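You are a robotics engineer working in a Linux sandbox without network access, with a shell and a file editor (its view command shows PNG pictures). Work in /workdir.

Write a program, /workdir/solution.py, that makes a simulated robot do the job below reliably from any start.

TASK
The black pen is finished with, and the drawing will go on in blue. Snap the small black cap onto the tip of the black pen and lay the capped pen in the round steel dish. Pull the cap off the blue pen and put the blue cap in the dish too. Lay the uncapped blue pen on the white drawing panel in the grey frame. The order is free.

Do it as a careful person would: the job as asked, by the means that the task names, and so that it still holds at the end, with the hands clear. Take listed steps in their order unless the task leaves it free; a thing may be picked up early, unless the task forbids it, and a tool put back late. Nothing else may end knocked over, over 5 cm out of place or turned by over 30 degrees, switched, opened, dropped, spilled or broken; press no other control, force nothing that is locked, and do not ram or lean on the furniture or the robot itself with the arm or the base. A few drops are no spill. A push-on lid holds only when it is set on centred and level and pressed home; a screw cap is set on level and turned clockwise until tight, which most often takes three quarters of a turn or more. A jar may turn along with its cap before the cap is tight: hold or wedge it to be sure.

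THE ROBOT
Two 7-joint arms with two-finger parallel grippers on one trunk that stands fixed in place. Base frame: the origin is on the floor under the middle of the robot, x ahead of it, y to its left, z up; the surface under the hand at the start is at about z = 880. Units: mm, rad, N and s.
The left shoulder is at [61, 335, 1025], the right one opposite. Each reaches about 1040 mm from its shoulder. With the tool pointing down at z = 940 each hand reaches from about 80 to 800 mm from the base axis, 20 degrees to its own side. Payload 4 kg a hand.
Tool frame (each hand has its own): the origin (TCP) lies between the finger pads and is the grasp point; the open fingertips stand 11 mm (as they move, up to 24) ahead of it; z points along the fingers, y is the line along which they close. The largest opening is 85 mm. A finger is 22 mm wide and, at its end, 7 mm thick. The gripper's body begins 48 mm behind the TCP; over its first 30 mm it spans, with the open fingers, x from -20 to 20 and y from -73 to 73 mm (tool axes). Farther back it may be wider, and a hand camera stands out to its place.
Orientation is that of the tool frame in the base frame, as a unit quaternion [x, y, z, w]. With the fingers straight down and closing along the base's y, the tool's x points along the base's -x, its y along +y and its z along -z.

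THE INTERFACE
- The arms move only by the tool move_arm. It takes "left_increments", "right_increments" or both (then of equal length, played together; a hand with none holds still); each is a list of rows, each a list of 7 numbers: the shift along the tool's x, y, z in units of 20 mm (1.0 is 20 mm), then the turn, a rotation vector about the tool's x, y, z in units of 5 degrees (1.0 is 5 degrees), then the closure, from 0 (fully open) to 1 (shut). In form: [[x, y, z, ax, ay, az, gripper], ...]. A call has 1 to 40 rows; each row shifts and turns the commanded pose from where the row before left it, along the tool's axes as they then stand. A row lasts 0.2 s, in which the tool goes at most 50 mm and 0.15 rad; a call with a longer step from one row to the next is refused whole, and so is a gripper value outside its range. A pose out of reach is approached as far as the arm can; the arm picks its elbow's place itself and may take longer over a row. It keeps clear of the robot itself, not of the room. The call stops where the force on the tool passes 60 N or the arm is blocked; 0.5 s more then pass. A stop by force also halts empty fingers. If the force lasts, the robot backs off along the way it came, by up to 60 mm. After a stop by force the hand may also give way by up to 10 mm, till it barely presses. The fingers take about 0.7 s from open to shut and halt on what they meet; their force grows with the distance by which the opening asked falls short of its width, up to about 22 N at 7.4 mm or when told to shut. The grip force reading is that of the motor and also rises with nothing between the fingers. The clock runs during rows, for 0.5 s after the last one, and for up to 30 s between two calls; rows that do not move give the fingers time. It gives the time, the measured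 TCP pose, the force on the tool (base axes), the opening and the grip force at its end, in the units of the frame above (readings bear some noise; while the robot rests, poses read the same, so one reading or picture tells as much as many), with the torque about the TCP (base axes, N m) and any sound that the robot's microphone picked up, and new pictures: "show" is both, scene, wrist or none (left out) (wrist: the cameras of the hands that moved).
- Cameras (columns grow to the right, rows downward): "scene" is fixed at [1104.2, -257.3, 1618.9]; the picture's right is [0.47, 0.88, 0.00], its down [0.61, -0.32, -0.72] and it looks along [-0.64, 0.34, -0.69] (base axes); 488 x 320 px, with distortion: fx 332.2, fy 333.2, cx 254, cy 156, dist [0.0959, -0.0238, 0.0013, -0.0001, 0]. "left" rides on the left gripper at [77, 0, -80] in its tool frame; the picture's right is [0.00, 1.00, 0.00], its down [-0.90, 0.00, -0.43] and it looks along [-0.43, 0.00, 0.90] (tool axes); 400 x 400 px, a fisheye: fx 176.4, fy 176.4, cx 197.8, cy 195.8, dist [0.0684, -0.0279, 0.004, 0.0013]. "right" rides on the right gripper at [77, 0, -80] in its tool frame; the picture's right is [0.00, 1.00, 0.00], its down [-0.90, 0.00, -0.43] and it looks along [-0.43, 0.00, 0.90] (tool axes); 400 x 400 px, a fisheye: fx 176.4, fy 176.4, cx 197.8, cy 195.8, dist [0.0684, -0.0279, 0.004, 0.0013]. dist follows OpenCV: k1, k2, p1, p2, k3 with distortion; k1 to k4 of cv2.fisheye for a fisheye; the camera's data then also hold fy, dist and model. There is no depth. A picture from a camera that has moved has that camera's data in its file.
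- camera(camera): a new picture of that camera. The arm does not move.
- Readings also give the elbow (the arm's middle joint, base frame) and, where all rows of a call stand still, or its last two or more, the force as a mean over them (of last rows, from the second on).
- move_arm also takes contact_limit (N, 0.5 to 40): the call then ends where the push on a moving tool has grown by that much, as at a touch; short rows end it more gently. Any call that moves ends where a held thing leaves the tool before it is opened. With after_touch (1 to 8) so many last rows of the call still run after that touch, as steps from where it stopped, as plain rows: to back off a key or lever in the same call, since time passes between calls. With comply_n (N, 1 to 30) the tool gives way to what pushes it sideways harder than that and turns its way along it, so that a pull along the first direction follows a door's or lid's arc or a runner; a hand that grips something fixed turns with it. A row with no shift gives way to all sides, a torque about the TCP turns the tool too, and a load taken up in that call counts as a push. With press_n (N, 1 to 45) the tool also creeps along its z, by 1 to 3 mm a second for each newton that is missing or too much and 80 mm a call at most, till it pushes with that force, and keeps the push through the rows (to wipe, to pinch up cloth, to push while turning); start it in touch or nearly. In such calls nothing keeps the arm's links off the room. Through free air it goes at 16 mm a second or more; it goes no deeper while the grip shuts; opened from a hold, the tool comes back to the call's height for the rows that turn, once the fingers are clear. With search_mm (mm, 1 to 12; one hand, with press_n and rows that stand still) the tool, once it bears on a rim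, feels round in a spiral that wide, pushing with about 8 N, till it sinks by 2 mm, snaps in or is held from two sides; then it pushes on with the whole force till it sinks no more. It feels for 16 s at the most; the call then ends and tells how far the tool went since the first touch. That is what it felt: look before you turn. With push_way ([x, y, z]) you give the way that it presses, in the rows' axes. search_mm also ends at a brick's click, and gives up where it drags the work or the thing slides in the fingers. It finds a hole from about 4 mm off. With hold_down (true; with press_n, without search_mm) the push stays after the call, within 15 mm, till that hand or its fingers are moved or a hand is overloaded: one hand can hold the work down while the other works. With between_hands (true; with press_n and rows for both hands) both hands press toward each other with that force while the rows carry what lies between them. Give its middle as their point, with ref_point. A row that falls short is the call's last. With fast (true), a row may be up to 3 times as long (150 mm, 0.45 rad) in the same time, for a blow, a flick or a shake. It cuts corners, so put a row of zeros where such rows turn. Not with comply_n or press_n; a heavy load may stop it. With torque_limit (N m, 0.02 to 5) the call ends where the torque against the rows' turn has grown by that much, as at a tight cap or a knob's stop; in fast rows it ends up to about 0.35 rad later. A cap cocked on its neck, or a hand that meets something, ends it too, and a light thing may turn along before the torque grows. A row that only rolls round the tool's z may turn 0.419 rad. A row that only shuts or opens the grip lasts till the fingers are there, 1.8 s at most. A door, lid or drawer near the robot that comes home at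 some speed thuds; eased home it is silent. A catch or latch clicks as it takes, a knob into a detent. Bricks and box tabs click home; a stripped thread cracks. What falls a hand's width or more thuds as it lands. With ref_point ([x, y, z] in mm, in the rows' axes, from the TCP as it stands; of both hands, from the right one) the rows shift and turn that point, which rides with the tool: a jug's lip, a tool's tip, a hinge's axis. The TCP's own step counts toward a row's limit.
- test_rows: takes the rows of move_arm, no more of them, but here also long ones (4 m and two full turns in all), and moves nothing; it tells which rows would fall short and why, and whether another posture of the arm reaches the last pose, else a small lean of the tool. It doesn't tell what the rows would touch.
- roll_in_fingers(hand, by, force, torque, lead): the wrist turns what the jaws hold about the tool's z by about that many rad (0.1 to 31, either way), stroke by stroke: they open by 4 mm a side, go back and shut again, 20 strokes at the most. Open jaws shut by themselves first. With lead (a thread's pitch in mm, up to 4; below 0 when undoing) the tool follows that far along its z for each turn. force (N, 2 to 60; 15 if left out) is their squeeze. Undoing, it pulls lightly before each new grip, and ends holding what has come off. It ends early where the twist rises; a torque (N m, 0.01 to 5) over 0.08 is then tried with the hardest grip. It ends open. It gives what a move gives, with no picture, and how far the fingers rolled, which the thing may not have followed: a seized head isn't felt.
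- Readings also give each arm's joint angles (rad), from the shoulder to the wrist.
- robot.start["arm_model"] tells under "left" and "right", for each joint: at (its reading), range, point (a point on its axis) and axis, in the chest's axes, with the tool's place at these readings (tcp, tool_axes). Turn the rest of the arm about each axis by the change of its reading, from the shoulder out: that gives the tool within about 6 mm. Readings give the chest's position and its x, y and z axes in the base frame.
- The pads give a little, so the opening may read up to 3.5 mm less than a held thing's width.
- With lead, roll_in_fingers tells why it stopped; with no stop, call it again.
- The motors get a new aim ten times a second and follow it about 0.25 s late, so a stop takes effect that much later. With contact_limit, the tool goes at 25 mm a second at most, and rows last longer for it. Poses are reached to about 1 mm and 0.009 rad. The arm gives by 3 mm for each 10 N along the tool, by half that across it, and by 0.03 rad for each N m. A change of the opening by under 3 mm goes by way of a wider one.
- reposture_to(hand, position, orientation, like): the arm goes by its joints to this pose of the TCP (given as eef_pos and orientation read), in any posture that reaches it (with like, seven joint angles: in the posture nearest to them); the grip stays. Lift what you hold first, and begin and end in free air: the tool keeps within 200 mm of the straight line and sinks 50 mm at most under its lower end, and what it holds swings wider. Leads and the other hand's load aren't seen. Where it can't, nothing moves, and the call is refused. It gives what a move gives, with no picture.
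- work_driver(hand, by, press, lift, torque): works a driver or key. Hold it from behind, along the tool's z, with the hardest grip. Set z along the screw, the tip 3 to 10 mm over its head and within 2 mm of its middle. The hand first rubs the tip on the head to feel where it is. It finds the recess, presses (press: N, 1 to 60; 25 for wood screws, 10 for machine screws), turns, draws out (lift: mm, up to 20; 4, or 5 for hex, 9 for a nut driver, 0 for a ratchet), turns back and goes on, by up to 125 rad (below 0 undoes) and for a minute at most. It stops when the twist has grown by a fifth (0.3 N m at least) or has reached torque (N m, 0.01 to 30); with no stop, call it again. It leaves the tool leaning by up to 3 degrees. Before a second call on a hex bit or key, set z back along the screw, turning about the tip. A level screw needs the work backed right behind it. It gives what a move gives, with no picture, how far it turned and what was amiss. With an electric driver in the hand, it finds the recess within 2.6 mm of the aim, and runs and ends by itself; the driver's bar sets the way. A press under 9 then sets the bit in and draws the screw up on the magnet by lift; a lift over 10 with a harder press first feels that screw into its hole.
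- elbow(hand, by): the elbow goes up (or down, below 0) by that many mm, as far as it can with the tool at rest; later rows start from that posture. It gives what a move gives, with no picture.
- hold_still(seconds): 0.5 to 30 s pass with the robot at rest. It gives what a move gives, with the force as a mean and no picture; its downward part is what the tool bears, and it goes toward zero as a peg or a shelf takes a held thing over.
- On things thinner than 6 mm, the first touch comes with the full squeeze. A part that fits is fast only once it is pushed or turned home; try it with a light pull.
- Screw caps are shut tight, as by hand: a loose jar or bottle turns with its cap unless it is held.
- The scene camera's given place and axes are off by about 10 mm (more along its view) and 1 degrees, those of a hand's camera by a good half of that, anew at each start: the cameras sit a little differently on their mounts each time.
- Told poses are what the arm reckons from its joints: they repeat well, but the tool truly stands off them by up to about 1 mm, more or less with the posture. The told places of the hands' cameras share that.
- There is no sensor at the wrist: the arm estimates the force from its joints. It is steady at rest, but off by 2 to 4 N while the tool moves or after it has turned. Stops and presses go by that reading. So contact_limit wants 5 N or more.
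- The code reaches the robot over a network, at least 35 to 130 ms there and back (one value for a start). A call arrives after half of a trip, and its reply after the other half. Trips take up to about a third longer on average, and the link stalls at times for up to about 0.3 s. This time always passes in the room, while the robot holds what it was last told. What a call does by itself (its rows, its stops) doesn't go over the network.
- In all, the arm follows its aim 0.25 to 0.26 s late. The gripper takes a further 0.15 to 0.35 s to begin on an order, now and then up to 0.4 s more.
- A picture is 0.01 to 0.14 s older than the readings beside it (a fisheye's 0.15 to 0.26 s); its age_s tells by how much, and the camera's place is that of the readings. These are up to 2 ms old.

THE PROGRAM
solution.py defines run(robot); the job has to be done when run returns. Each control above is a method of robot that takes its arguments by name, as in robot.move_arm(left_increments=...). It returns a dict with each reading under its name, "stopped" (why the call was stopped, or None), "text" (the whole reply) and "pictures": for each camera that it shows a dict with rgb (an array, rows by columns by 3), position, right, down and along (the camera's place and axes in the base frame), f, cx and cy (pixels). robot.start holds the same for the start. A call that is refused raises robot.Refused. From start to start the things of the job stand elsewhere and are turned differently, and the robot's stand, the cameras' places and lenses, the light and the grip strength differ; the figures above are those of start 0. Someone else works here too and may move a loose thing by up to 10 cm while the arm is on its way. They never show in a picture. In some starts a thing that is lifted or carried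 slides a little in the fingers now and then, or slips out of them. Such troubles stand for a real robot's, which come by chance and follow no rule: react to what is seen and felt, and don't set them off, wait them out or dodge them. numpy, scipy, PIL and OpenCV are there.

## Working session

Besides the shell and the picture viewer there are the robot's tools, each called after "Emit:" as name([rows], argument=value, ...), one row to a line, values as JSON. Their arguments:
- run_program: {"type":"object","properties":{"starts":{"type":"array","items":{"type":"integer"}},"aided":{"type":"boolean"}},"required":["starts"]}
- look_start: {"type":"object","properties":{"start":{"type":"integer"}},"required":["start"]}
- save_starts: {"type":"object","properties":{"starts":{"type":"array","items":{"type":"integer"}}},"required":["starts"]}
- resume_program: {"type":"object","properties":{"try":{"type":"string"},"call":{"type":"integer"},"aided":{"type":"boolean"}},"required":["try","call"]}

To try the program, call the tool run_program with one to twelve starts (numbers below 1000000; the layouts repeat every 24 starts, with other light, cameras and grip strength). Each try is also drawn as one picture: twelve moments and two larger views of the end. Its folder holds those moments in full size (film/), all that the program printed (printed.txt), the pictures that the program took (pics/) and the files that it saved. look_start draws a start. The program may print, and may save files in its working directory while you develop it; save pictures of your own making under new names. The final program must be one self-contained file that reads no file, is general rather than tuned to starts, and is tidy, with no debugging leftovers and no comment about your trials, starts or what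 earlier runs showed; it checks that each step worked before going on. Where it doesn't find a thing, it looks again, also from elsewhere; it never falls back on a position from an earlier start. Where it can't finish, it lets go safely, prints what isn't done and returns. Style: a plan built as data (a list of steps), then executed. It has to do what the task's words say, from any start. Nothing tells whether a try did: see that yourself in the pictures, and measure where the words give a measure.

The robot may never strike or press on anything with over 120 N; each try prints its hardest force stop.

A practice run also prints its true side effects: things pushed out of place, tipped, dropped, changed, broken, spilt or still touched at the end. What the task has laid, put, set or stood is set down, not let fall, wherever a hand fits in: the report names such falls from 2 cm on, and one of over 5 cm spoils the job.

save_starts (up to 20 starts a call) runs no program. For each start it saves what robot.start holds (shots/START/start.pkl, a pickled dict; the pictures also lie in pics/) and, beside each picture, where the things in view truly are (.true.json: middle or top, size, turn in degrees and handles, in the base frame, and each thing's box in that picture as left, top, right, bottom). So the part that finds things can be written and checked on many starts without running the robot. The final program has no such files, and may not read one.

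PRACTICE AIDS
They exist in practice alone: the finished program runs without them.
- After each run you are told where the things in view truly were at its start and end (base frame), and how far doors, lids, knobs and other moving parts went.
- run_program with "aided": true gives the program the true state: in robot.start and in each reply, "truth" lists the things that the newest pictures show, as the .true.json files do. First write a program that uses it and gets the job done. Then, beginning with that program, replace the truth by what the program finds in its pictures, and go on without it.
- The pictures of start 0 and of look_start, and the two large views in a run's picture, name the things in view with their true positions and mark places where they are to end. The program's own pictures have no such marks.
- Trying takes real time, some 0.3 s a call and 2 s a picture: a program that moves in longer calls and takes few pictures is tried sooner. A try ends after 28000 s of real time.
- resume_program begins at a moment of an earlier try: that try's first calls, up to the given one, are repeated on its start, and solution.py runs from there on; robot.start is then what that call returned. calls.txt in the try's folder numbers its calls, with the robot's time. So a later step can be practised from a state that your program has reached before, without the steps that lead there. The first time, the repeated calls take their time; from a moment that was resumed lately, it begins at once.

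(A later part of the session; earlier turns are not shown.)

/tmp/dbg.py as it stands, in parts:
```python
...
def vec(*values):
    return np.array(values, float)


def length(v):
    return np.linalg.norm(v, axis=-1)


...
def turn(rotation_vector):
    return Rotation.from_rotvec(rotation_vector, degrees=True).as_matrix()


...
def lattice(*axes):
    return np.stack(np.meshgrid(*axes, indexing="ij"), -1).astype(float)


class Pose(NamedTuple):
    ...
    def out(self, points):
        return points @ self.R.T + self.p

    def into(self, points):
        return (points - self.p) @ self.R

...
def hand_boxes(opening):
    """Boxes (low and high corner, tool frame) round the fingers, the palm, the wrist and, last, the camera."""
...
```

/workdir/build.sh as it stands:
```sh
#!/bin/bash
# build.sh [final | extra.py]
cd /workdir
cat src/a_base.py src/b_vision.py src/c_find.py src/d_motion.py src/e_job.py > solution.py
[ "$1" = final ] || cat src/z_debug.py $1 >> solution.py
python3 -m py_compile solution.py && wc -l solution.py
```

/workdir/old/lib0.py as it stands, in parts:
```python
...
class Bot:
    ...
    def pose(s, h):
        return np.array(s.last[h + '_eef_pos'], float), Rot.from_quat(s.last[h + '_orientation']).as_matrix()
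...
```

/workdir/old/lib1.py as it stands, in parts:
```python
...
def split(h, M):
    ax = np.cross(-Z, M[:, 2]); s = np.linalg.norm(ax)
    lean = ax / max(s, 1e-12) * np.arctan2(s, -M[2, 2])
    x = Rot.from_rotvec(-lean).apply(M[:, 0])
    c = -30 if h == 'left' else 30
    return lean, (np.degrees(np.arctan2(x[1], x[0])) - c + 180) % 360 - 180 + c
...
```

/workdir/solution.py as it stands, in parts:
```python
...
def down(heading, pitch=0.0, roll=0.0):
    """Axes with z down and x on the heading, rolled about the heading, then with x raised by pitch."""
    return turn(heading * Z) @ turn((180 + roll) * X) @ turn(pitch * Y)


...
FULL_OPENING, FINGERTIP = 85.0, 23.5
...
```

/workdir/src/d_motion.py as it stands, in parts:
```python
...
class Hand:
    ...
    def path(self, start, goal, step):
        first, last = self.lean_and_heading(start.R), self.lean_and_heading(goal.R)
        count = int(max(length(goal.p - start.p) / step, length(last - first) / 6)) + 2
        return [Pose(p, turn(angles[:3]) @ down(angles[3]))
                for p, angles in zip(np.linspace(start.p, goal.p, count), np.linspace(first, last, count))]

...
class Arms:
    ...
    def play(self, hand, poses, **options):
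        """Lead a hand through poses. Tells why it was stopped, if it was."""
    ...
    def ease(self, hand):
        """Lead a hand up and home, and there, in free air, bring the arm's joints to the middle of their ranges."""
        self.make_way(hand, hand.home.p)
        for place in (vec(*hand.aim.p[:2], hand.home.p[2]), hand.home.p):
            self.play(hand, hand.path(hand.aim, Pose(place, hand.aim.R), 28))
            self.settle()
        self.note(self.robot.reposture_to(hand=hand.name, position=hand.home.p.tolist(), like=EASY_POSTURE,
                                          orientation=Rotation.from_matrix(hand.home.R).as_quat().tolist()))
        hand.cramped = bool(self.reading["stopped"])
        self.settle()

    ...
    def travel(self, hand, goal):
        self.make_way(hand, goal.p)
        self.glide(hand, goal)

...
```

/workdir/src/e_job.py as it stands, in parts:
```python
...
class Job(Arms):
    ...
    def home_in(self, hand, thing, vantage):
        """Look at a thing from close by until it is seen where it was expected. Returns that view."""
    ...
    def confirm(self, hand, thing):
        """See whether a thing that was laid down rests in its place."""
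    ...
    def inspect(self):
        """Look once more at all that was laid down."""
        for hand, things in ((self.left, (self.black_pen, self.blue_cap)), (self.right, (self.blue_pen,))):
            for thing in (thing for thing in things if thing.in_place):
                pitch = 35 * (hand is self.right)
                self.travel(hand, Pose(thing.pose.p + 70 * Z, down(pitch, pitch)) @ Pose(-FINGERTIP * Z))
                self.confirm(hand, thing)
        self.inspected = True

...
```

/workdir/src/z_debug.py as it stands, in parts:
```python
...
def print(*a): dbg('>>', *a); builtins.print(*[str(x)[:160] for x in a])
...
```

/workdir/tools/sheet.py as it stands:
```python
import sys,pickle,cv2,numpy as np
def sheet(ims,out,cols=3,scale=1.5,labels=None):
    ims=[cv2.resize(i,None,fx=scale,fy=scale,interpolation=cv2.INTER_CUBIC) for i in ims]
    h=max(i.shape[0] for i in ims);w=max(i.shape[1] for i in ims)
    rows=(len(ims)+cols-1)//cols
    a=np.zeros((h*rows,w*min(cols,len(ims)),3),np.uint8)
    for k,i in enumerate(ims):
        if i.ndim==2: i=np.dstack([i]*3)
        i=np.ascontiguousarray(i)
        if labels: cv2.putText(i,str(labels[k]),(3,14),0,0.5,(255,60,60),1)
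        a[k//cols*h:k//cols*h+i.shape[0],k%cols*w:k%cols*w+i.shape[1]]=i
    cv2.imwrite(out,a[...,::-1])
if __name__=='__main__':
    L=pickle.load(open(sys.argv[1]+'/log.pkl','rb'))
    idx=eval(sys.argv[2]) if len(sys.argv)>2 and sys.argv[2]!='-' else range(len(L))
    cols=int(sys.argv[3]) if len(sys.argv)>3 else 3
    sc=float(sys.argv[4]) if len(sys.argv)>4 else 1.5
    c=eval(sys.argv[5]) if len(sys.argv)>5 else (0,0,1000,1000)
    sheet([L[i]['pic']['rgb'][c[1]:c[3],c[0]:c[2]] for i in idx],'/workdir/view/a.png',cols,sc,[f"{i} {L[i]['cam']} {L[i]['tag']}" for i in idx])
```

Emit:
run_program(starts=[126,127,131,13,35,38,129,132,123,139], aided=true)

```text
start 126: the program ran to its end; ended at 263 s after 174 calls; force stops 0; side effects: none; picture: runs/025_start126/film.png
truly, at the start (base frame, mm): pen middle [508.0, -1.0, 885.0], turned -90.0 degrees; steel parts dish middle [521.0, 116.0, 901.0], turned 161.0 degrees; pen middle [508.0, -250.0, 886.0], turned -90.0 degrees; white drawing panel top [748.0, 74.0, 885.0], turned -90.0 degrees; pen cap middle [450.0, -131.0, 893.0], turned -90.0 degrees; wavy front clamp lever middle [641.0, 265.0, 894.0], turned to -0.0 degrees (shut 0.0, open 90.0); wavy contour stand middle [669.0, 296.0, 1019.0], turned -135.0 degrees; pen cap middle [571.0, -251.0, 885.0], turned -90.0 degrees; wavy rear clamp lever middle [691.0, 315.0, 894.0], turned to -0.0 degrees (shut 0.0, open 90.0); white drawing panel middle [748.0, 67.0, 884.0], turned -90.0 degrees; drawing frame middle [750.0, 75.0, 883.0], turned -90.0 degrees; spiral contour stand middle [769.0, 346.0, 1029.0], turned -135.0 degrees; spiral front clamp lever middle [741.0, 315.0, 894.0], turned to -0.0 degrees (shut 0.0, open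 90.0); pen middle [759.0, 167.0, 894.0], turned 107.0 degrees
truly, at the end (base frame, mm): pen middle [522.0, 131.0, 915.0], turned 169.0 degrees; steel parts dish middle [521.0, 116.0, 901.0], turned 161.0 degrees; pen middle [751.0, 37.0, 890.0], turned -60.0 degrees; white drawing panel top [748.0, 74.0, 885.0], turned -90.0 degrees; pen cap middle [486.0, 121.0, 899.0], turned -90.0 degrees; pen cap middle [521.0, 70.0, 902.0], turned 180.0 degrees; wavy front clamp lever middle [641.0, 265.0, 894.0], turned to -0.0 degrees (shut 0.0, open 90.0); wavy contour stand middle [669.0, 296.0, 1019.0], turned -135.0 degrees; wavy rear clamp lever middle [691.0, 315.0, 894.0], turned to -0.0 degrees (shut 0.0, open 90.0); spiral contour stand middle [769.0, 346.0, 1029.0], turned -135.0 degrees; spiral front clamp lever middle [741.0, 315.0, 894.0], turned to -0.0 degrees (shut 0.0, open 90.0); pen cap middle [680.0, -473.0, 893.0], turned -70.0 degrees; drawing frame middle [750.0, 75.0, 883.0], turned -90.0 degrees; white drawing panel middle [748.0, 67.0, 884.0], turned -90.0 degrees; pen middle [759.0, 167.0, 894.0], turned 107.0 degrees
truly, parts that move: wavy front clamp lever turns from 0 (shut) to 90 (open) degrees: -0 at the start, -0 to -0 on the way, -0 at the end; wavy rear clamp lever turns from 0 (shut) to 90 (open) degrees: -0 at the start, -0 to -0 on the way, -0 at the end; spiral front clamp lever turns from 0 (shut) to 90 (open) degrees: -0 at the start, -0 to -0 on the way, -0 at the end; spiral rear clamp lever turns from 0 (shut) to 90 (open) degrees: -0 at the start, -0 to -0 on the way, -0 at the end
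The job is done.

start 127: the program ran to its end; ended at 241 s after 168 calls; force stops 0; side effects: none; picture: runs/025_start127/film.png
truly, at the start (base frame, mm): pen middle [509.0, 49.0, 885.0], turned -90.0 degrees; steel parts dish middle [365.0, 390.0, 901.0], turned -177.0 degrees; pen middle [508.0, -200.0, 886.0], turned -90.0 degrees; white drawing panel top [748.0, 124.0, 885.0], turned -90.0 degrees; pen cap middle [450.0, -81.0, 893.0], turned -90.0 degrees; pen cap middle [571.0, -201.0, 885.0], turned -90.0 degrees; wavy front clamp lever middle [641.0, 315.0, 894.0], turned to -0.0 degrees (shut 0.0, open 90.0); wavy contour stand middle [669.0, 346.0, 1019.0], turned -135.0 degrees; wavy rear clamp lever middle [691.0, 365.0, 894.0], turned to -0.0 degrees (shut 0.0, open 90.0); white drawing panel middle [748.0, 117.0, 884.0], turned -90.0 degrees; drawing frame middle [750.0, 125.0, 883.0], turned -90.0 degrees; spiral front clamp lever middle [741.0, 365.0, 894.0], turned to -0.0 degrees (shut 0.0, open 90.0); spiral contour stand middle [769.0, 396.0, 1029.0], turned -135.0 degrees; pen middle [759.0, 217.0, 894.0], turned 107.0 degrees; pen cap middle [680.0, -423.0, 893.0], turned -70.0 degrees
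truly, at the end (base frame, mm): pen middle [366.0, 405.0, 916.0], turned 169.0 degrees; steel parts dish middle [365.0, 390.0, 901.0], turned -177.0 degrees; pen middle [751.0, 87.0, 890.0], turned -57.0 degrees; white drawing panel top [748.0, 124.0, 885.0], turned -90.0 degrees; pen cap middle [365.0, 345.0, 902.0], turned -179.0 degrees; pen cap middle [330.0, 393.0, 899.0], turned -90.0 degrees; wavy front clamp lever middle [641.0, 315.0, 894.0], turned to -0.0 degrees (shut 0.0, open 90.0); wavy contour stand middle [669.0, 346.0, 1019.0], turned -135.0 degrees; wavy rear clamp lever middle [691.0, 365.0, 894.0], turned to -0.0 degrees (shut 0.0, open 90.0); pen cap middle [680.0, -423.0, 893.0], turned -70.0 degrees; white drawing panel middle [748.0, 117.0, 884.0], turned -90.0 degrees; drawing frame middle [750.0, 125.0, 883.0], turned -90.0 degrees; spiral front clamp lever middle [741.0, 365.0, 894.0], turned to -0.0 degrees (shut 0.0, open 90.0); spiral contour stand middle [769.0, 396.0, 1029.0], turned -135.0 degrees; ruler middle [622.0, -528.0, 882.0], turned -88.0 degrees; pen middle [759.0, 217.0, 894.0], turned 107.0 degrees
truly, parts that move: wavy front clamp lever turns from 0 (shut) to 90 (open) degrees: -0 at the start, -0 to -0 on the way, -0 at the end; wavy rear clamp lever turns from 0 (shut) to 90 (open) degrees: -0 at the start, -0 to -0 on the way, -0 at the end; spiral front clamp lever turns from 0 (shut) to 90 (open) degrees: -0 at the start, -0 to -0 on the way, -0 at the end; spiral rear clamp lever turns from 0 (shut) to 90 (open) degrees: -0 at the start, -0 to -0 on the way, -0 at the end
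The job is done.

start 131: the program ran to its end; ended at 251 s after 168 calls; force stops 0; side effects: none; picture: runs/025_start131/film.png
truly, at the start (base frame, mm): pen middle [508.0, 50.0, 885.0], turned -90.0 degrees; steel parts dish middle [438.0, 466.0, 901.0], turned -150.0 degrees; pen middle [508.0, -200.0, 886.0], turned -90.0 degrees; white drawing panel top [748.0, 124.0, 885.0], turned -90.0 degrees; pen cap middle [450.0, -81.0, 893.0], turned -90.0 degrees; pen cap middle [571.0, -201.0, 885.0], turned -90.0 degrees; wavy contour stand middle [669.0, 346.0, 1019.0], turned -135.0 degrees; wavy front clamp lever middle [640.0, 315.0, 894.0], turned to -0.0 degrees (shut 0.0, open 90.0); wavy rear clamp lever middle [690.0, 365.0, 894.0], turned to -0.0 degrees (shut 0.0, open 90.0); spiral contour stand middle [769.0, 396.0, 1029.0], turned -135.0 degrees; spiral front clamp lever middle [740.0, 365.0, 894.0], turned to -0.0 degrees (shut 0.0, open 90.0); pen middle [759.0, 217.0, 894.0], turned 107.0 degrees; drawing frame middle [750.0, 125.0, 883.0], turned -90.0 degrees; white drawing panel middle [748.0, 118.0, 884.0], turned -90.0 degrees; spiral rear clamp lever middle [790.0, 415.0, 894.0], turned to -0.0 degrees (shut 0.0, open 90.0); pen cap middle [680.0, -423.0, 893.0], turned -70.0 degrees
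truly, at the end (base frame, mm): pen middle [439.0, 481.0, 915.0], turned 168.0 degrees; steel parts dish middle [438.0, 466.0, 901.0], turned -150.0 degrees; pen middle [750.0, 87.0, 890.0], turned -56.0 degrees; white drawing panel top [748.0, 124.0, 885.0], turned -90.0 degrees; pen cap middle [438.0, 420.0, 902.0], turned 180.0 degrees; pen cap middle [403.0, 470.0, 899.0], turned -90.0 degrees; wavy front clamp lever middle [640.0, 315.0, 894.0], turned to -0.0 degrees (shut 0.0, open 90.0); wavy contour stand middle [669.0, 346.0, 1019.0], turned -135.0 degrees; wavy rear clamp lever middle [690.0, 365.0, 894.0], turned to -0.0 degrees (shut 0.0, open 90.0); pen cap middle [680.0, -423.0, 893.0], turned -70.0 degrees; white drawing panel middle [748.0, 118.0, 884.0], turned -90.0 degrees; drawing frame middle [750.0, 125.0, 883.0], turned -90.0 degrees; spiral front clamp lever middle [740.0, 365.0, 894.0], turned to -0.0 degrees (shut 0.0, open 90.0); spiral contour stand middle [769.0, 396.0, 1029.0], turned -135.0 degrees; ruler middle [622.0, -528.0, 882.0], turned -88.0 degrees; pen middle [759.0, 217.0, 894.0], turned 107.0 degrees
truly, parts that move: wavy front clamp lever turns from 0 (shut) to 90 (open) degrees: -0 at the start, -0 to -0 on the way, -0 at the end; wavy rear clamp lever turns from 0 (shut) to 90 (open) degrees: -0 at the start, -0 to -0 on the way, -0 at the end; spiral front clamp lever turns from 0 (shut) to 90 (open) degrees: -0 at the start, -0 to -0 on the way, -0 at the end; spiral rear clamp lever turns from 0 (shut) to 90 (open) degrees: -0 at the start, -0 to -0 on the way, -0 at the end
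The job is done.

start 13: the program ran to its end; ended at 257 s after 172 calls; force stops 0; side effects: none; picture: runs/025_start13/film.png
truly, at the start (base frame, mm): pen middle [509.0, 49.0, 885.0], turned -90.0 degrees; steel parts dish middle [487.0, 305.0, 901.0], turned -140.0 degrees; pen middle [508.0, -200.0, 886.0], turned -90.0 degrees; white drawing panel top [748.0, 124.0, 885.0], turned -90.0 degrees; pen cap middle [450.0, -81.0, 893.0], turned -90.0 degrees; wavy front clamp lever middle [641.0, 315.0, 894.0], turned to -0.0 degrees (shut 0.0, open 90.0); wavy contour stand middle [669.0, 346.0, 1019.0], turned -135.0 degrees; pen cap middle [571.0, -201.0, 885.0], turned -90.0 degrees; wavy rear clamp lever middle [691.0, 365.0, 894.0], turned to -0.0 degrees (shut 0.0, open 90.0); spiral front clamp lever middle [741.0, 365.0, 894.0], turned to -0.0 degrees (shut 0.0, open 90.0); spiral contour stand middle [769.0, 396.0, 1029.0], turned -135.0 degrees; drawing frame middle [750.0, 125.0, 883.0], turned -90.0 degrees; white drawing panel middle [748.0, 117.0, 884.0], turned -90.0 degrees; pen middle [759.0, 217.0, 894.0], turned 107.0 degrees
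truly, at the end (base frame, mm): pen middle [487.0, 320.0, 915.0], turned 165.0 degrees; steel parts dish middle [487.0, 305.0, 901.0], turned -140.0 degrees; pen middle [752.0, 87.0, 890.0], turned -57.0 degrees; white drawing panel top [748.0, 124.0, 885.0], turned -90.0 degrees; pen cap middle [486.0, 260.0, 902.0], turned 178.0 degrees; pen cap middle [453.0, 307.0, 899.0], turned -90.0 degrees; wavy front clamp lever middle [641.0, 315.0, 894.0], turned to -0.0 degrees (shut 0.0, open 90.0); wavy contour stand middle [669.0, 346.0, 1019.0], turned -135.0 degrees; wavy rear clamp lever middle [691.0, 365.0, 894.0], turned to -0.0 degrees (shut 0.0, open 90.0); pen cap middle [680.0, -423.0, 893.0], turned -70.0 degrees; white drawing panel middle [748.0, 117.0, 884.0], turned -90.0 degrees; drawing frame middle [750.0, 125.0, 883.0], turned -90.0 degrees; spiral front clamp lever middle [741.0, 365.0, 894.0], turned to -0.0 degrees (shut 0.0, open 90.0); spiral contour stand middle [769.0, 396.0, 1029.0], turned -135.0 degrees; ruler middle [622.0, -528.0, 882.0], turned -88.0 degrees; pen middle [759.0, 217.0, 894.0], turned 107.0 degrees
truly, parts that move: wavy front clamp lever turns from 0 (shut) to 90 (open) degrees: -0 at the start, -0 to -0 on the way, -0 at the end; wavy rear clamp lever turns from 0 (shut) to 90 (open) degrees: -0 at the start, -0 to -0 on the way, -0 at the end; spiral front clamp lever turns from 0 (shut) to 90 (open) degrees: -0 at the start, -0 to -0 on the way, -0 at the end; spiral rear clamp lever turns from 0 (shut) to 90 (open) degrees: -0 at the start, -0 to -0 on the way, -0 at the end
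The job is done.

start 35: the program ran to its end; ended at 257 s after 168 calls; force stops 0; side effects: none; picture: runs/025_start35/film.png
truly, at the start (base frame, mm): pen middle [509.0, 49.0, 885.0], turned -90.0 degrees; steel parts dish middle [438.0, 466.0, 901.0], turned -150.0 degrees; pen middle [508.0, -200.0, 886.0], turned -90.0 degrees; white drawing panel top [748.0, 124.0, 885.0], turned -90.0 degrees; pen cap middle [450.0, -81.0, 893.0], turned -90.0 degrees; wavy contour stand middle [669.0, 346.0, 1019.0], turned -135.0 degrees; wavy front clamp lever middle [641.0, 315.0, 894.0], turned to -0.0 degrees (shut 0.0, open 90.0); wavy rear clamp lever middle [691.0, 365.0, 894.0], turned to -0.0 degrees (shut 0.0, open 90.0); pen cap middle [571.0, -201.0, 885.0], turned -90.0 degrees; spiral contour stand middle [769.0, 396.0, 1029.0], turned -135.0 degrees; spiral front clamp lever middle [741.0, 365.0, 894.0], turned to -0.0 degrees (shut 0.0, open 90.0); pen middle [759.0, 217.0, 894.0], turned 107.0 degrees; spiral rear clamp lever middle [791.0, 415.0, 894.0], turned to -0.0 degrees (shut 0.0, open 90.0); drawing frame middle [750.0, 125.0, 883.0], turned -90.0 degrees; white drawing panel middle [748.0, 117.0, 884.0], turned -90.0 degrees
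truly, at the end (base frame, mm): pen middle [439.0, 481.0, 915.0], turned 168.0 degrees; steel parts dish middle [438.0, 466.0, 901.0], turned -150.0 degrees; pen middle [752.0, 86.0, 890.0], turned -57.0 degrees; white drawing panel top [748.0, 124.0, 885.0], turned -90.0 degrees; pen cap middle [438.0, 420.0, 902.0], turned 180.0 degrees; pen cap middle [404.0, 469.0, 899.0], turned -90.0 degrees; wavy front clamp lever middle [641.0, 315.0, 894.0], turned to -0.0 degrees (shut 0.0, open 90.0); wavy contour stand middle [669.0, 346.0, 1019.0], turned -135.0 degrees; wavy rear clamp lever middle [691.0, 365.0, 894.0], turned to -0.0 degrees (shut 0.0, open 90.0); pen cap middle [680.0, -423.0, 893.0], turned -70.0 degrees; white drawing panel middle [748.0, 117.0, 884.0], turned -90.0 degrees; drawing frame middle [750.0, 125.0, 883.0], turned -90.0 degrees; spiral front clamp lever middle [741.0, 365.0, 894.0], turned to -0.0 degrees (shut 0.0, open 90.0); spiral contour stand middle [769.0, 396.0, 1029.0], turned -135.0 degrees; ruler middle [622.0, -528.0, 882.0], turned -88.0 degrees; pen middle [759.0, 217.0, 894.0], turned 107.0 degrees
truly, parts that move: wavy front clamp lever turns from 0 (shut) to 90 (open) degrees: -0 at the start, -0 to -0 on the way, -0 at the end; wavy rear clamp lever turns from 0 (shut) to 90 (open) degrees: -0 at the start, -0 to -0 on the way, -0 at the end; spiral front clamp lever turns from 0 (shut) to 90 (open) degrees: -0 at the start, -0 to -0 on the way, -0 at the end; spiral rear clamp lever turns from 0 (shut) to 90 (open) degrees: -0 at the start, -0 to -0 on the way, -0 at the end
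The job is done.

start 38: the program ran to its end; ended at 252 s after 168 calls; force stops 0; side effects: none; picture: runs/025_start38/film.png
truly, at the start (base frame, mm): pen middle [509.0, 49.0, 885.0], turned -90.0 degrees; steel parts dish middle [399.0, 461.0, 901.0], turned 116.0 degrees; pen middle [508.0, -200.0, 886.0], turned -90.0 degrees; white drawing panel top [748.0, 124.0, 885.0], turned -90.0 degrees; pen cap middle [450.0, -81.0, 893.0], turned -90.0 degrees; pen cap middle [571.0, -201.0, 885.0], turned -90.0 degrees; wavy front clamp lever middle [641.0, 315.0, 894.0], turned to -0.0 degrees (shut 0.0, open 90.0); wavy contour stand middle [669.0, 346.0, 1019.0], turned -135.0 degrees; wavy rear clamp lever middle [691.0, 365.0, 894.0], turned to -0.0 degrees (shut 0.0, open 90.0); spiral contour stand middle [769.0, 396.0, 1029.0], turned -135.0 degrees; spiral front clamp lever middle [741.0, 365.0, 894.0], turned to -0.0 degrees (shut 0.0, open 90.0); pen cap middle [680.0, -423.0, 893.0], turned -70.0 degrees
truly, at the end (base frame, mm): pen middle [399.0, 476.0, 915.0], turned 167.0 degrees; steel parts dish middle [399.0, 461.0, 901.0], turned 116.0 degrees; pen middle [752.0, 86.0, 890.0], turned -56.0 degrees; white drawing panel top [748.0, 124.0, 885.0], turned -90.0 degrees; pen cap middle [398.0, 416.0, 902.0], turned 179.0 degrees; pen cap middle [364.0, 463.0, 899.0], turned -90.0 degrees; wavy front clamp lever middle [641.0, 315.0, 894.0], turned to -0.0 degrees (shut 0.0, open 90.0); wavy contour stand middle [669.0, 346.0, 1019.0], turned -135.0 degrees; wavy rear clamp lever middle [691.0, 365.0, 894.0], turned to -0.0 degrees (shut 0.0, open 90.0); pen cap middle [680.0, -423.0, 893.0], turned -70.0 degrees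; white drawing panel middle [748.0, 117.0, 884.0], turned -90.0 degrees; drawing frame middle [750.0, 125.0, 883.0], turned -90.0 degrees; spiral front clamp lever middle [741.0, 365.0, 894.0], turned to -0.0 degrees (shut 0.0, open 90.0); spiral contour stand middle [769.0, 396.0, 1029.0], turned -135.0 degrees; ruler middle [622.0, -528.0, 882.0], turned -88.0 degrees; pen middle [759.0, 217.0, 894.0], turned 107.0 degrees
truly, parts that move: wavy front clamp lever turns from 0 (shut) to 90 (open) degrees: -0 at the start, -0 to -0 on the way, -0 at the end; wavy rear clamp lever turns from 0 (shut) to 90 (open) degrees: -0 at the start, -0 to -0 on the way, -0 at the end; spiral front clamp lever turns from 0 (shut) to 90 (open) degrees: -0 at the start, -0 to -0 on the way, -0 at the end; spiral rear clamp lever turns from 0 (shut) to 90 (open) degrees: -0 at the start, -0 to -0 on the way, -0 at the end
The job is done.

start 129: the program ran to its end; ended at 260 s after 173 calls; force stops 0; side effects: none; picture: runs/025_start129/film.png
truly, at the start (base frame, mm): pen middle [558.0, 50.0, 885.0], turned -90.0 degrees; steel parts dish middle [558.0, 267.0, 901.0], turned 78.0 degrees; pen middle [558.0, -200.0, 886.0], turned -90.0 degrees; white drawing panel top [798.0, 124.0, 885.0], turned -90.0 degrees; pen cap middle [500.0, -81.0, 893.0], turned -90.0 degrees; pen cap middle [621.0, -201.0, 885.0], turned -90.0 degrees; main switch middle [356.0, -170.0, 785.0], turned to 90.0 degrees (shut 0.0, open 90.0); light knob middle [355.0, -270.0, 785.0], turned to 90.0 degrees (shut 0.0, open 90.0); pen cap middle [730.0, -423.0, 893.0], turned -70.0 degrees
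truly, at the end (base frame, mm): pen middle [559.0, 282.0, 915.0], turned 169.0 degrees; steel parts dish middle [558.0, 267.0, 901.0], turned 78.0 degrees; pen middle [800.0, 84.0, 890.0], turned -58.0 degrees; white drawing panel top [798.0, 124.0, 885.0], turned -90.0 degrees; pen cap middle [523.0, 271.0, 899.0], turned -90.0 degrees; pen cap middle [558.0, 222.0, 902.0], turned 175.0 degrees; wavy front clamp lever middle [690.0, 315.0, 894.0], turned to -0.0 degrees (shut 0.0, open 90.0); wavy contour stand middle [719.0, 346.0, 1019.0], turned -135.0 degrees; wavy rear clamp lever middle [740.0, 365.0, 894.0], turned to -0.0 degrees (shut 0.0, open 90.0); pen cap middle [730.0, -423.0, 893.0], turned -70.0 degrees
truly, parts that move: main switch turns from 0 (shut) to 90 (open) degrees: 90 at the start, 90 to 90 on the way, 90 at the end; light knob turns from 0 (shut) to 90 (open) degrees: 90 at the start, 90 to 90 on the way, 90 at the end; wavy front clamp lever turns from 0 (shut) to 90 (open) degrees: -0 at the start, -0 to -0 on the way, -0 at the end; wavy rear clamp lever turns from 0 (shut) to 90 (open) degrees: -0 at the start, -0 to -0 on the way, -0 at the end; spiral front clamp lever turns from 0 (shut) to 90 (open) degrees: -0 at the start, -0 to -0 on the way, -0 at the end; spiral rear clamp lever turns from 0 (shut) to 90 (open) degrees: -0 at the start, -0 to -0 on the way, -0 at the end
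The job is done.

start 132: the program ran to its end; ended at 256 s after 174 calls; force stops 0; side effects: none; picture: runs/025_start132/film.png
truly, at the start (base frame, mm): pen middle [558.0, -1.0, 885.0], turned -90.0 degrees; steel parts dish middle [547.0, 200.0, 901.0], turned 108.0 degrees; pen middle [558.0, -250.0, 886.0], turned -90.0 degrees; white drawing panel top [798.0, 74.0, 885.0], turned -90.0 degrees; pen cap middle [500.0, -131.0, 893.0], turned -90.0 degrees; main switch middle [356.0, -220.0, 785.0], turned to 90.0 degrees (shut 0.0, open 90.0); pen cap middle [621.0, -251.0, 885.0], turned -90.0 degrees; light knob middle [355.0, -320.0, 785.0], turned to 90.0 degrees (shut 0.0, open 90.0)
truly, at the end (base frame, mm): pen middle [547.0, 214.0, 915.0], turned 166.0 degrees; steel parts dish middle [547.0, 200.0, 901.0], turned 108.0 degrees; pen middle [802.0, 35.0, 890.0], turned -61.0 degrees; white drawing panel top [798.0, 74.0, 885.0], turned -90.0 degrees; pen cap middle [514.0, 204.0, 899.0], turned -89.0 degrees; pen cap middle [546.0, 153.0, 902.0], turned -175.0 degrees; wavy front clamp lever middle [691.0, 265.0, 894.0], turned to -0.0 degrees (shut 0.0, open 90.0); wavy contour stand middle [719.0, 296.0, 1019.0], turned -135.0 degrees; wavy rear clamp lever middle [741.0, 315.0, 894.0], turned to -0.0 degrees (shut 0.0, open 90.0); spiral front clamp lever middle [791.0, 315.0, 894.0], turned to -0.0 degrees (shut 0.0, open 90.0); spiral contour stand middle [819.0, 346.0, 1029.0], turned -135.0 degrees
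truly, parts that move: main switch turns from 0 (shut) to 90 (open) degrees: 90 at the start, 90 to 90 on the way, 90 at the end; light knob turns from 0 (shut) to 90 (open) degrees: 90 at the start, 90 to 90 on the way, 90 at the end; wavy front clamp lever turns from 0 (shut) to 90 (open) degrees: -0 at the start, -0 to -0 on the way, -0 at the end; wavy rear clamp lever turns from 0 (shut) to 90 (open) degrees: -0 at the start, -0 to -0 on the way, -0 at the end; spiral front clamp lever turns from 0 (shut) to 90 (open) degrees: -0 at the start, -0 to -0 on the way, -0 at the end; spiral rear clamp lever turns from 0 (shut) to 90 (open) degrees: -0 at the start, -0 to -0 on the way, -0 at the end
The job is done.

start 123: the program ran to its end; ended at 257 s after 173 calls; force stops 0; side effects: none; picture: runs/025_start123/film.png
truly, at the start (base frame, mm): pen middle [508.0, -1.0, 885.0], turned -90.0 degrees; steel parts dish middle [476.0, 432.0, 901.0], turned 76.0 degrees; pen middle [508.0, -250.0, 886.0], turned -90.0 degrees; white drawing panel top [748.0, 74.0, 885.0], turned -90.0 degrees; pen cap middle [450.0, -131.0, 893.0], turned -90.0 degrees; wavy front clamp lever middle [641.0, 265.0, 894.0], turned to -0.0 degrees (shut 0.0, open 90.0); wavy contour stand middle [669.0, 296.0, 1019.0], turned -135.0 degrees; pen cap middle [571.0, -251.0, 885.0], turned -90.0 degrees; wavy rear clamp lever middle [691.0, 315.0, 894.0], turned to -0.0 degrees (shut 0.0, open 90.0); main switch middle [306.0, -220.0, 785.0], turned to 90.0 degrees (shut 0.0, open 90.0); white drawing panel middle [748.0, 67.0, 884.0], turned -90.0 degrees; drawing frame middle [750.0, 75.0, 883.0], turned -90.0 degrees; spiral contour stand middle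 [769.0, 346.0, 1029.0], turned -135.0 degrees; spiral front clamp lever middle [741.0, 315.0, 894.0], turned to -0.0 degrees (shut 0.0, open 90.0); pen middle [759.0, 167.0, 894.0], turned 107.0 degrees
truly, at the end (base frame, mm): pen middle [476.0, 447.0, 916.0], turned -12.0 degrees; steel parts dish middle [476.0, 432.0, 901.0], turned 76.0 degrees; pen middle [751.0, 36.0, 890.0], turned -59.0 degrees; white drawing panel top [748.0, 74.0, 885.0], turned -90.0 degrees; pen cap middle [475.0, 387.0, 902.0], turned 180.0 degrees; pen cap middle [442.0, 434.0, 899.0], turned -90.0 degrees; wavy front clamp lever middle [641.0, 265.0, 894.0], turned to -0.0 degrees (shut 0.0, open 90.0); wavy contour stand middle [669.0, 296.0, 1019.0], turned -135.0 degrees; main switch middle [306.0, -220.0, 785.0], turned to 90.0 degrees (shut 0.0, open 90.0); light knob middle [305.0, -320.0, 785.0], turned to 90.0 degrees (shut 0.0, open 90.0); wavy rear clamp lever middle [691.0, 315.0, 894.0], turned to -0.0 degrees (shut 0.0, open 90.0); spiral contour stand middle [769.0, 346.0, 1029.0], turned -135.0 degrees; spiral front clamp lever middle [741.0, 315.0, 894.0], turned to -0.0 degrees (shut 0.0, open 90.0); pen cap middle [680.0, -473.0, 893.0], turned -70.0 degrees; drawing frame middle [750.0, 75.0, 883.0], turned -90.0 degrees; white drawing panel middle [748.0, 67.0, 884.0], turned -90.0 degrees
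truly, parts that move: wavy front clamp lever turns from 0 (shut) to 90 (open) degrees: -0 at the start, -0 to -0 on the way, -0 at the end; wavy rear clamp lever turns from 0 (shut) to 90 (open) degrees: -0 at the start, -0 to -0 on the way, -0 at the end; main switch turns from 0 (shut) to 90 (open) degrees: 90 at the start, 90 to 90 on the way, 90 at the end; spiral front clamp lever turns from 0 (shut) to 90 (open) degrees: -0 at the start, -0 to -0 on the way, -0 at the end; spiral rear clamp lever turns from 0 (shut) to 90 (open) degrees: -0 at the start, -0 to -0 on the way, -0 at the end; pen drawer slides from 0 (shut) to 400 (open) mm: 0 at the start, 0 to 0 on the way, 0 at the end; light knob turns from 0 (shut) to 90 (open) degrees: 90 at the start, 90 to 90 on the way, 90 at the end
The job is done.

start 139: the program ran to its end; ended at 253 s after 169 calls; force stops 0; side effects: none; picture: runs/025_start139/film.png
truly, at the start (base frame, mm): pen middle [459.0, 99.0, 885.0], turned -90.0 degrees; steel parts dish middle [347.0, 525.0, 901.0], turned 91.0 degrees; pen middle [458.0, -150.0, 886.0], turned -90.0 degrees; white drawing panel top [698.0, 174.0, 885.0], turned -90.0 degrees; pen cap middle [400.0, -31.0, 893.0], turned -90.0 degrees; pen cap middle [521.0, -151.0, 885.0], turned -90.0 degrees; wavy contour stand middle [619.0, 396.0, 1019.0], turned -135.0 degrees; wavy front clamp lever middle [591.0, 365.0, 894.0], turned to -0.0 degrees (shut 0.0, open 90.0); white drawing panel middle [698.0, 167.0, 884.0], turned -90.0 degrees; drawing frame middle [700.0, 175.0, 883.0], turned -90.0 degrees; wavy rear clamp lever middle [641.0, 415.0, 894.0], turned to -0.0 degrees (shut 0.0, open 90.0)
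truly, at the end (base frame, mm): pen middle [347.0, 540.0, 915.0], turned 167.0 degrees; steel parts dish middle [347.0, 525.0, 901.0], turned 91.0 degrees; pen middle [700.0, 138.0, 890.0], turned -51.0 degrees; white drawing panel top [698.0, 174.0, 885.0], turned -90.0 degrees; wavy front clamp lever middle [591.0, 365.0, 894.0], turned to -0.0 degrees (shut 0.0, open 90.0); wavy contour stand middle [619.0, 396.0, 1019.0], turned -135.0 degrees; pen cap middle [346.0, 479.0, 902.0], turned 179.0 degrees; pen cap middle [630.0, -373.0, 893.0], turned -70.0 degrees; white drawing panel middle [698.0, 167.0, 884.0], turned -90.0 degrees; wavy rear clamp lever middle [641.0, 415.0, 894.0], turned to -0.0 degrees (shut 0.0, open 90.0); drawing frame middle [700.0, 175.0, 883.0], turned -90.0 degrees; pen cap middle [313.0, 527.0, 899.0], turned -90.0 degrees; ruler middle [572.0, -478.0, 882.0], turned -88.0 degrees; pen middle [709.0, 267.0, 894.0], turned 107.0 degrees; spiral front clamp lever middle [691.0, 415.0, 894.0], turned to -0.0 degrees (shut 0.0, open 90.0); spiral contour stand middle [719.0, 446.0, 1029.0], turned -135.0 degrees
truly, parts that move: wavy front clamp lever turns from 0 (shut) to 90 (open) degrees: -0 at the start, -0 to -0 on the way, -0 at the end; wavy rear clamp lever turns from 0 (shut) to 90 (open) degrees: -0 at the start, -0 to -0 on the way, -0 at the end; spiral front clamp lever turns from 0 (shut) to 90 (open) degrees: -0 at the start, -0 to -0 on the way, -0 at the end; spiral rear clamp lever turns from 0 (shut) to 90 (open) degrees: -0 at the start, -0 to -0 on the way, -0 at the end
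The job is done.
```

```bash
cd /workdir && cat > tools/margins.py <<'E'
exec(open('/workdir/tools/dev.py').read())
import re
def things(s): return [t for f in glob.glob(f'/workdir/shots/{s%24}/pics/*.true.json') for t in json.load(open(f))['things']]
if len(sys.argv)>2: print([(t['name'],t['centre'],t['size'],t['yaw']) for t in things(0) if 'stand' in t['name']][:3])
for d in sorted(glob.glob(f'/workdir/runs/{sys.argv[1]}')):
    s=int(d.split('start')[-1]);T=things(s);c=vec(*[t for t in T if t['name']=='pen cap' and t['centre'][2]>890 and t['centre'][1]>-200][0]['centre'][:2],0)
    st=[t for t in things(0) if t['name']=='wavy contour stand'][0];sz=vec(*st['size'])/2
    stand=(lattice(*[np.linspace(-a,a,int(a/4)+2) for a in sz]).reshape(-1,3)@turn(st['yaw']*Z).T)+c+vec(219,427,1019)
    post=np.concatenate([lattice([115,145],ys,np.arange(880,1400,10)).reshape(-1,3)+c for ys in ([611,641],[-550,-580])])
    R=[eval(l) for l in open(d+'/joints.txt')];best={}
    for r in R:
        for h,k in (('L',2),('R',3)):
            t=Pose(vec(*r[k][0]),Rotation.from_quat(r[k][1]).as_matrix());b=hand_boxes(30)
            for n,P in (('stand',stand),('post',post)):
                q=t.into(P)[:,None];g=length(q-np.clip(q,b[:,0],b[:,1])).min()
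                if g<best.get(n,(1e9,))[0]: best[n]=(round(g),h,r[0][:14])
            f=length(vec(*r[k][4]))
            if 'snap' not in r[0] and f>best.get('F',(0,))[0]: best['F']=(round(f),h,r[0][:18])
    L=np.array([r[2][2] for r in R if 'ease' not in r[0]]);Q=np.array([r[3][2] for r in R if 'ease' not in r[0]])
    o=open(d+'/out.txt').read()
    print(s,*best.items(),'j1 L %.1f %.1f R %.1f %.1f'%(L[:,0].min(),L[:,0].max(),Q[:,0].min(),Q[:,0].max()),'eases',o.count('== ease'),'dz',*['%.1f%s'%(float(a),'*' if int(b)>3 else '') for a,b in re.findall(r'dz (\S+) calls (\d+)',o)])
E
python3 tools/margins.py '025*' v | tr -d "'"
```

```text
[(wavy contour stand, [719.0, 396.0, 1019.0], [116.0, 39.0, 285.0], -135.0), (wavy contour stand, [719.0, 396.0, 1019.0], [116.0, 39.0, 285.0], -135.0), (wavy contour stand, [719.0, 396.0, 1019.0], [116.0, 39.0, 285.0], -135.0)]
123 (stand, (95, L, pick up the bl)) (post, (15, L, check that all)) (F, (5, L, lay the blue cap i)) j1 L -0.7 1.1 R -0.5 0.9 eases 2 dz 0.0 -1.1 2.6 2.0 3.1 1.7
126 (stand, (93, L, lay the black )) (post, (164, L, lay the blue p)) (F, (9, L, calibrate the righ)) j1 L 0.0 1.2 R -0.5 1.0 eases 2 dz 0.0 -1.2 1.5 1.1 3.4 0.9
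127 (stand, (131, L, pick up the bl)) (post, (138, R, snap the black)) (F, (7, R, pick up the blue p)) j1 L -0.0 1.2 R -0.7 1.2 eases 2 dz 0.0 -0.5 2.2 1.6 3.5 0.5
129 (stand, (19, L, check that all)) (post, (104, R, snap the black)) (F, (14, L, calibrate the righ)) j1 L -0.1 1.4 R -0.7 1.1 eases 2 dz 0.0 -0.8 1.2 0.9 2.4 0.6
13 (stand, (29, L, check that all)) (post, (138, R, snap the black)) (F, (9, R, ease the right arm)) j1 L -0.1 1.5 R -0.7 1.2 eases 2 dz 0.0 -0.5 1.2 1.4 2.8 1.9
131 (stand, (112, L, ease the left )) (post, (41, L, check that all)) (F, (6, L, ease the right arm)) j1 L -0.3 1.3 R -0.7 1.2 eases 2 dz 0.0 0.1 1.9 1.5 3.4 3.0
132 (stand, (40, L, check that all)) (post, (192, L, lay the blue p)) (F, (12, L, pick up the black )) j1 L -0.2 1.1 R -0.5 0.9 eases 2 dz 0.0 0.3 0.9 1.5 2.3 1.2
139 (stand, (112, L, look over the )) (post, (73, L, check that all)) (F, (7, R, ease the right arm)) j1 L 0.1 1.3 R -0.7 1.4 eases 2 dz 0.0 -0.1 1.6 1.4 2.7 1.6
35 (stand, (129, L, ease the left )) (post, (43, L, check that all)) (F, (4, R, look over the benc)) j1 L -0.3 1.3 R -0.7 1.2 eases 2 dz 0.0 -0.3 0.9 1.0 2.8 2.5
38 (stand, (130, L, look over the )) (post, (77, L, check that all)) (F, (7, L, look over the benc)) j1 L -0.2 1.3 R -0.7 1.2 eases 2 dz 0.0 -0.7 1.7 1.4 2.5 2.1
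```

```bash
cd /workdir && sed -n 150,170p runs/022_start131/calls.txt | tr '\n' ';'; echo; ls runs/022_start131/pics | grep png | tail -9 | tr '\n' ' '; python3 -c "
for l in list(open('/workdir/runs/025_start129/joints.txt'))[:34]:
    r=eval(l);print(r[0][:14],r[1],r[2][0],r[2][2],r[2][4])" | awk 'NR%2==0'
```

```text
150 210.7 s move_arm;151 211.9 s hold_still;152 211.9 s camera;153 212.3 s test_rows;154 214.2 s move_arm;155 215.3 s hold_still;156 215.4 s camera;157 216.2 s move_arm;158 217.0 s move_arm;159 218.2 s hold_still;160 219.5 s move_arm;161 219.6 s test_rows;162 219.7 s test_rows;163 221.4 s move_arm;164 222.5 s hold_still;165 222.6 s camera;166 223.0 s test_rows;167 224.9 s move_arm;168 226.1 s hold_still;169 226.1 s camera;170 227.3 s move_arm;
168_left.png 177_left.png 180_right.png 184_right.png 194_right.png 198_right.png 202_left.png 205_left.png 208_right.png ease the left  2.5 [347.9, 141.1, 1090.9] [0.438, 0.084, -0.154, 1.628, 0.014, 1.429, 2.55] [-0.8, -0.4, 0.1]
ease the left  5.2 [400.3, 220.0, 1089.6] [0.269, 0.112, -0.045, 1.599, 0.005, 1.431, 2.827] [-1.0, -1.0, 1.3]
ease the left  16.2 [400.1, 220.3, 1090.0] [0.351, 0.108, 0.052, 1.602, -0.01, 1.431, -0.293] [7.2, 3.0, 9.1]
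ease the right 18.1 [400.1, 220.3, 1090.0] [0.351, 0.108, 0.052, 1.602, -0.01, 1.431, -0.293] [7.3, 2.9, 9.2]
ease the right 20.3 [400.0, 220.0, 1090.0] [0.353, 0.108, 0.052, 1.602, -0.01, 1.431, -0.293] [6.9, 2.8, 10.0]
ease the right 30.6 [400.0, 220.1, 1090.0] [0.351, 0.108, 0.052, 1.602, -0.01, 1.431, -0.293] [8.1, 2.9, 10.1]
calibrate the  33.0 [399.2, 269.5, 1090.2] [0.293, -0.021, 0.093, 1.747, 0.033, 1.279, -0.211] [7.2, 2.4, 10.1]
calibrate the  39.8 [399.5, 269.7, 1090.1] [0.293, -0.021, 0.093, 1.747, 0.033, 1.279, -0.211] [6.9, 2.2, 11.0]
look over the  46.1 [399.5, 269.7, 1090.1] [0.293, -0.021, 0.093, 1.747, 0.033, 1.279, -0.211] [6.9, 2.7, 10.2]
look over the  54.9 [400.5, 269.9, 1090.1] [0.293, -0.019, 0.094, 1.745, 0.033, 1.279, -0.208] [6.0, 2.0, 10.0]
look over the  58.6 [400.5, 269.9, 1090.0] [0.293, -0.019, 0.094, 1.745, 0.033, 1.279, -0.208] [8.4, 3.1, 9.3]
pick up the bl 64.4 [400.5, 269.9, 1090.1] [0.293, -0.019, 0.093, 1.745, 0.033, 1.279, -0.209] [7.5, 2.5, 9.7]
pick up the bl 68.2 [400.5, 269.9, 1090.0] [0.293, -0.019, 0.094, 1.745, 0.033, 1.279, -0.208] [8.0, 3.0, 9.5]
pick up the bl 70.7 [400.5, 270.0, 1090.1] [0.293, -0.019, 0.094, 1.745, 0.033, 1.279, -0.208] [8.1, 1.8, 10.0]
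pick up the bl 75.0 [400.5, 269.9, 1090.1] [0.293, -0.019, 0.094, 1.745, 0.033, 1.279, -0.208] [7.9, 2.5, 10.1]
pick up the bl 77.9 [400.5, 269.9, 1090.1] [0.293, -0.019, 0.094, 1.745, 0.033, 1.279, -0.208] [8.1, 2.2, 9.7]
pick up the bl 85.3 [559.0, 50.0, 961.0] [0.489, 0.688, -0.044, 1.14, 0.031, 1.309, -0.531] [8.1, 2.7, 9.5]
```

```bash
cd /workdir && python3 - <<'E'
def sub(p,pairs):
    s=open(p).read()
    for a,b in pairs:
        assert s.count(a)==1,(p,a,s.count(a))
        s=s.replace(a,b)
    open(p,'w').write(s)
sub('src/d_motion.py',[('''        for place in (vec(*hand.aim.p[:2], hand.home.p[2]), hand.home.p):
            self.play(hand, hand.path(hand.aim, Pose(place, hand.aim.R), 28))
''','''        for goal in (Pose(vec(*hand.aim.p[:2], hand.home.p[2]), hand.aim.R), hand.home):
            self.play(hand, hand.path(hand.aim, goal, 28))
''')])
s=open('src/e_job.py').read()
sub('src/e_job.py',[(s[s.index('        for hand, things in ((self.left'):s.index('        self.inspected = True')],
'''        self.home_in(self.left, self.dish, lambda: Pose(self.dish.pose.p + vec(-35, 0, 105), down(0)))
        for thing in (self.black_pen, self.blue_cap):
            if thing.in_place:
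                self.confirm(self.left, thing)
        if self.blue_pen.in_place:
            self.travel(self.right, Pose(self.blue_pen.pose.p + 70 * Z, down(35, 35)) @ Pose(-FINGERTIP * Z))
            self.confirm(self.right, self.blue_pen)
''')])
E
./build.sh final; awk 'length>120' solution.py
```

```text
1154 solution.py
```

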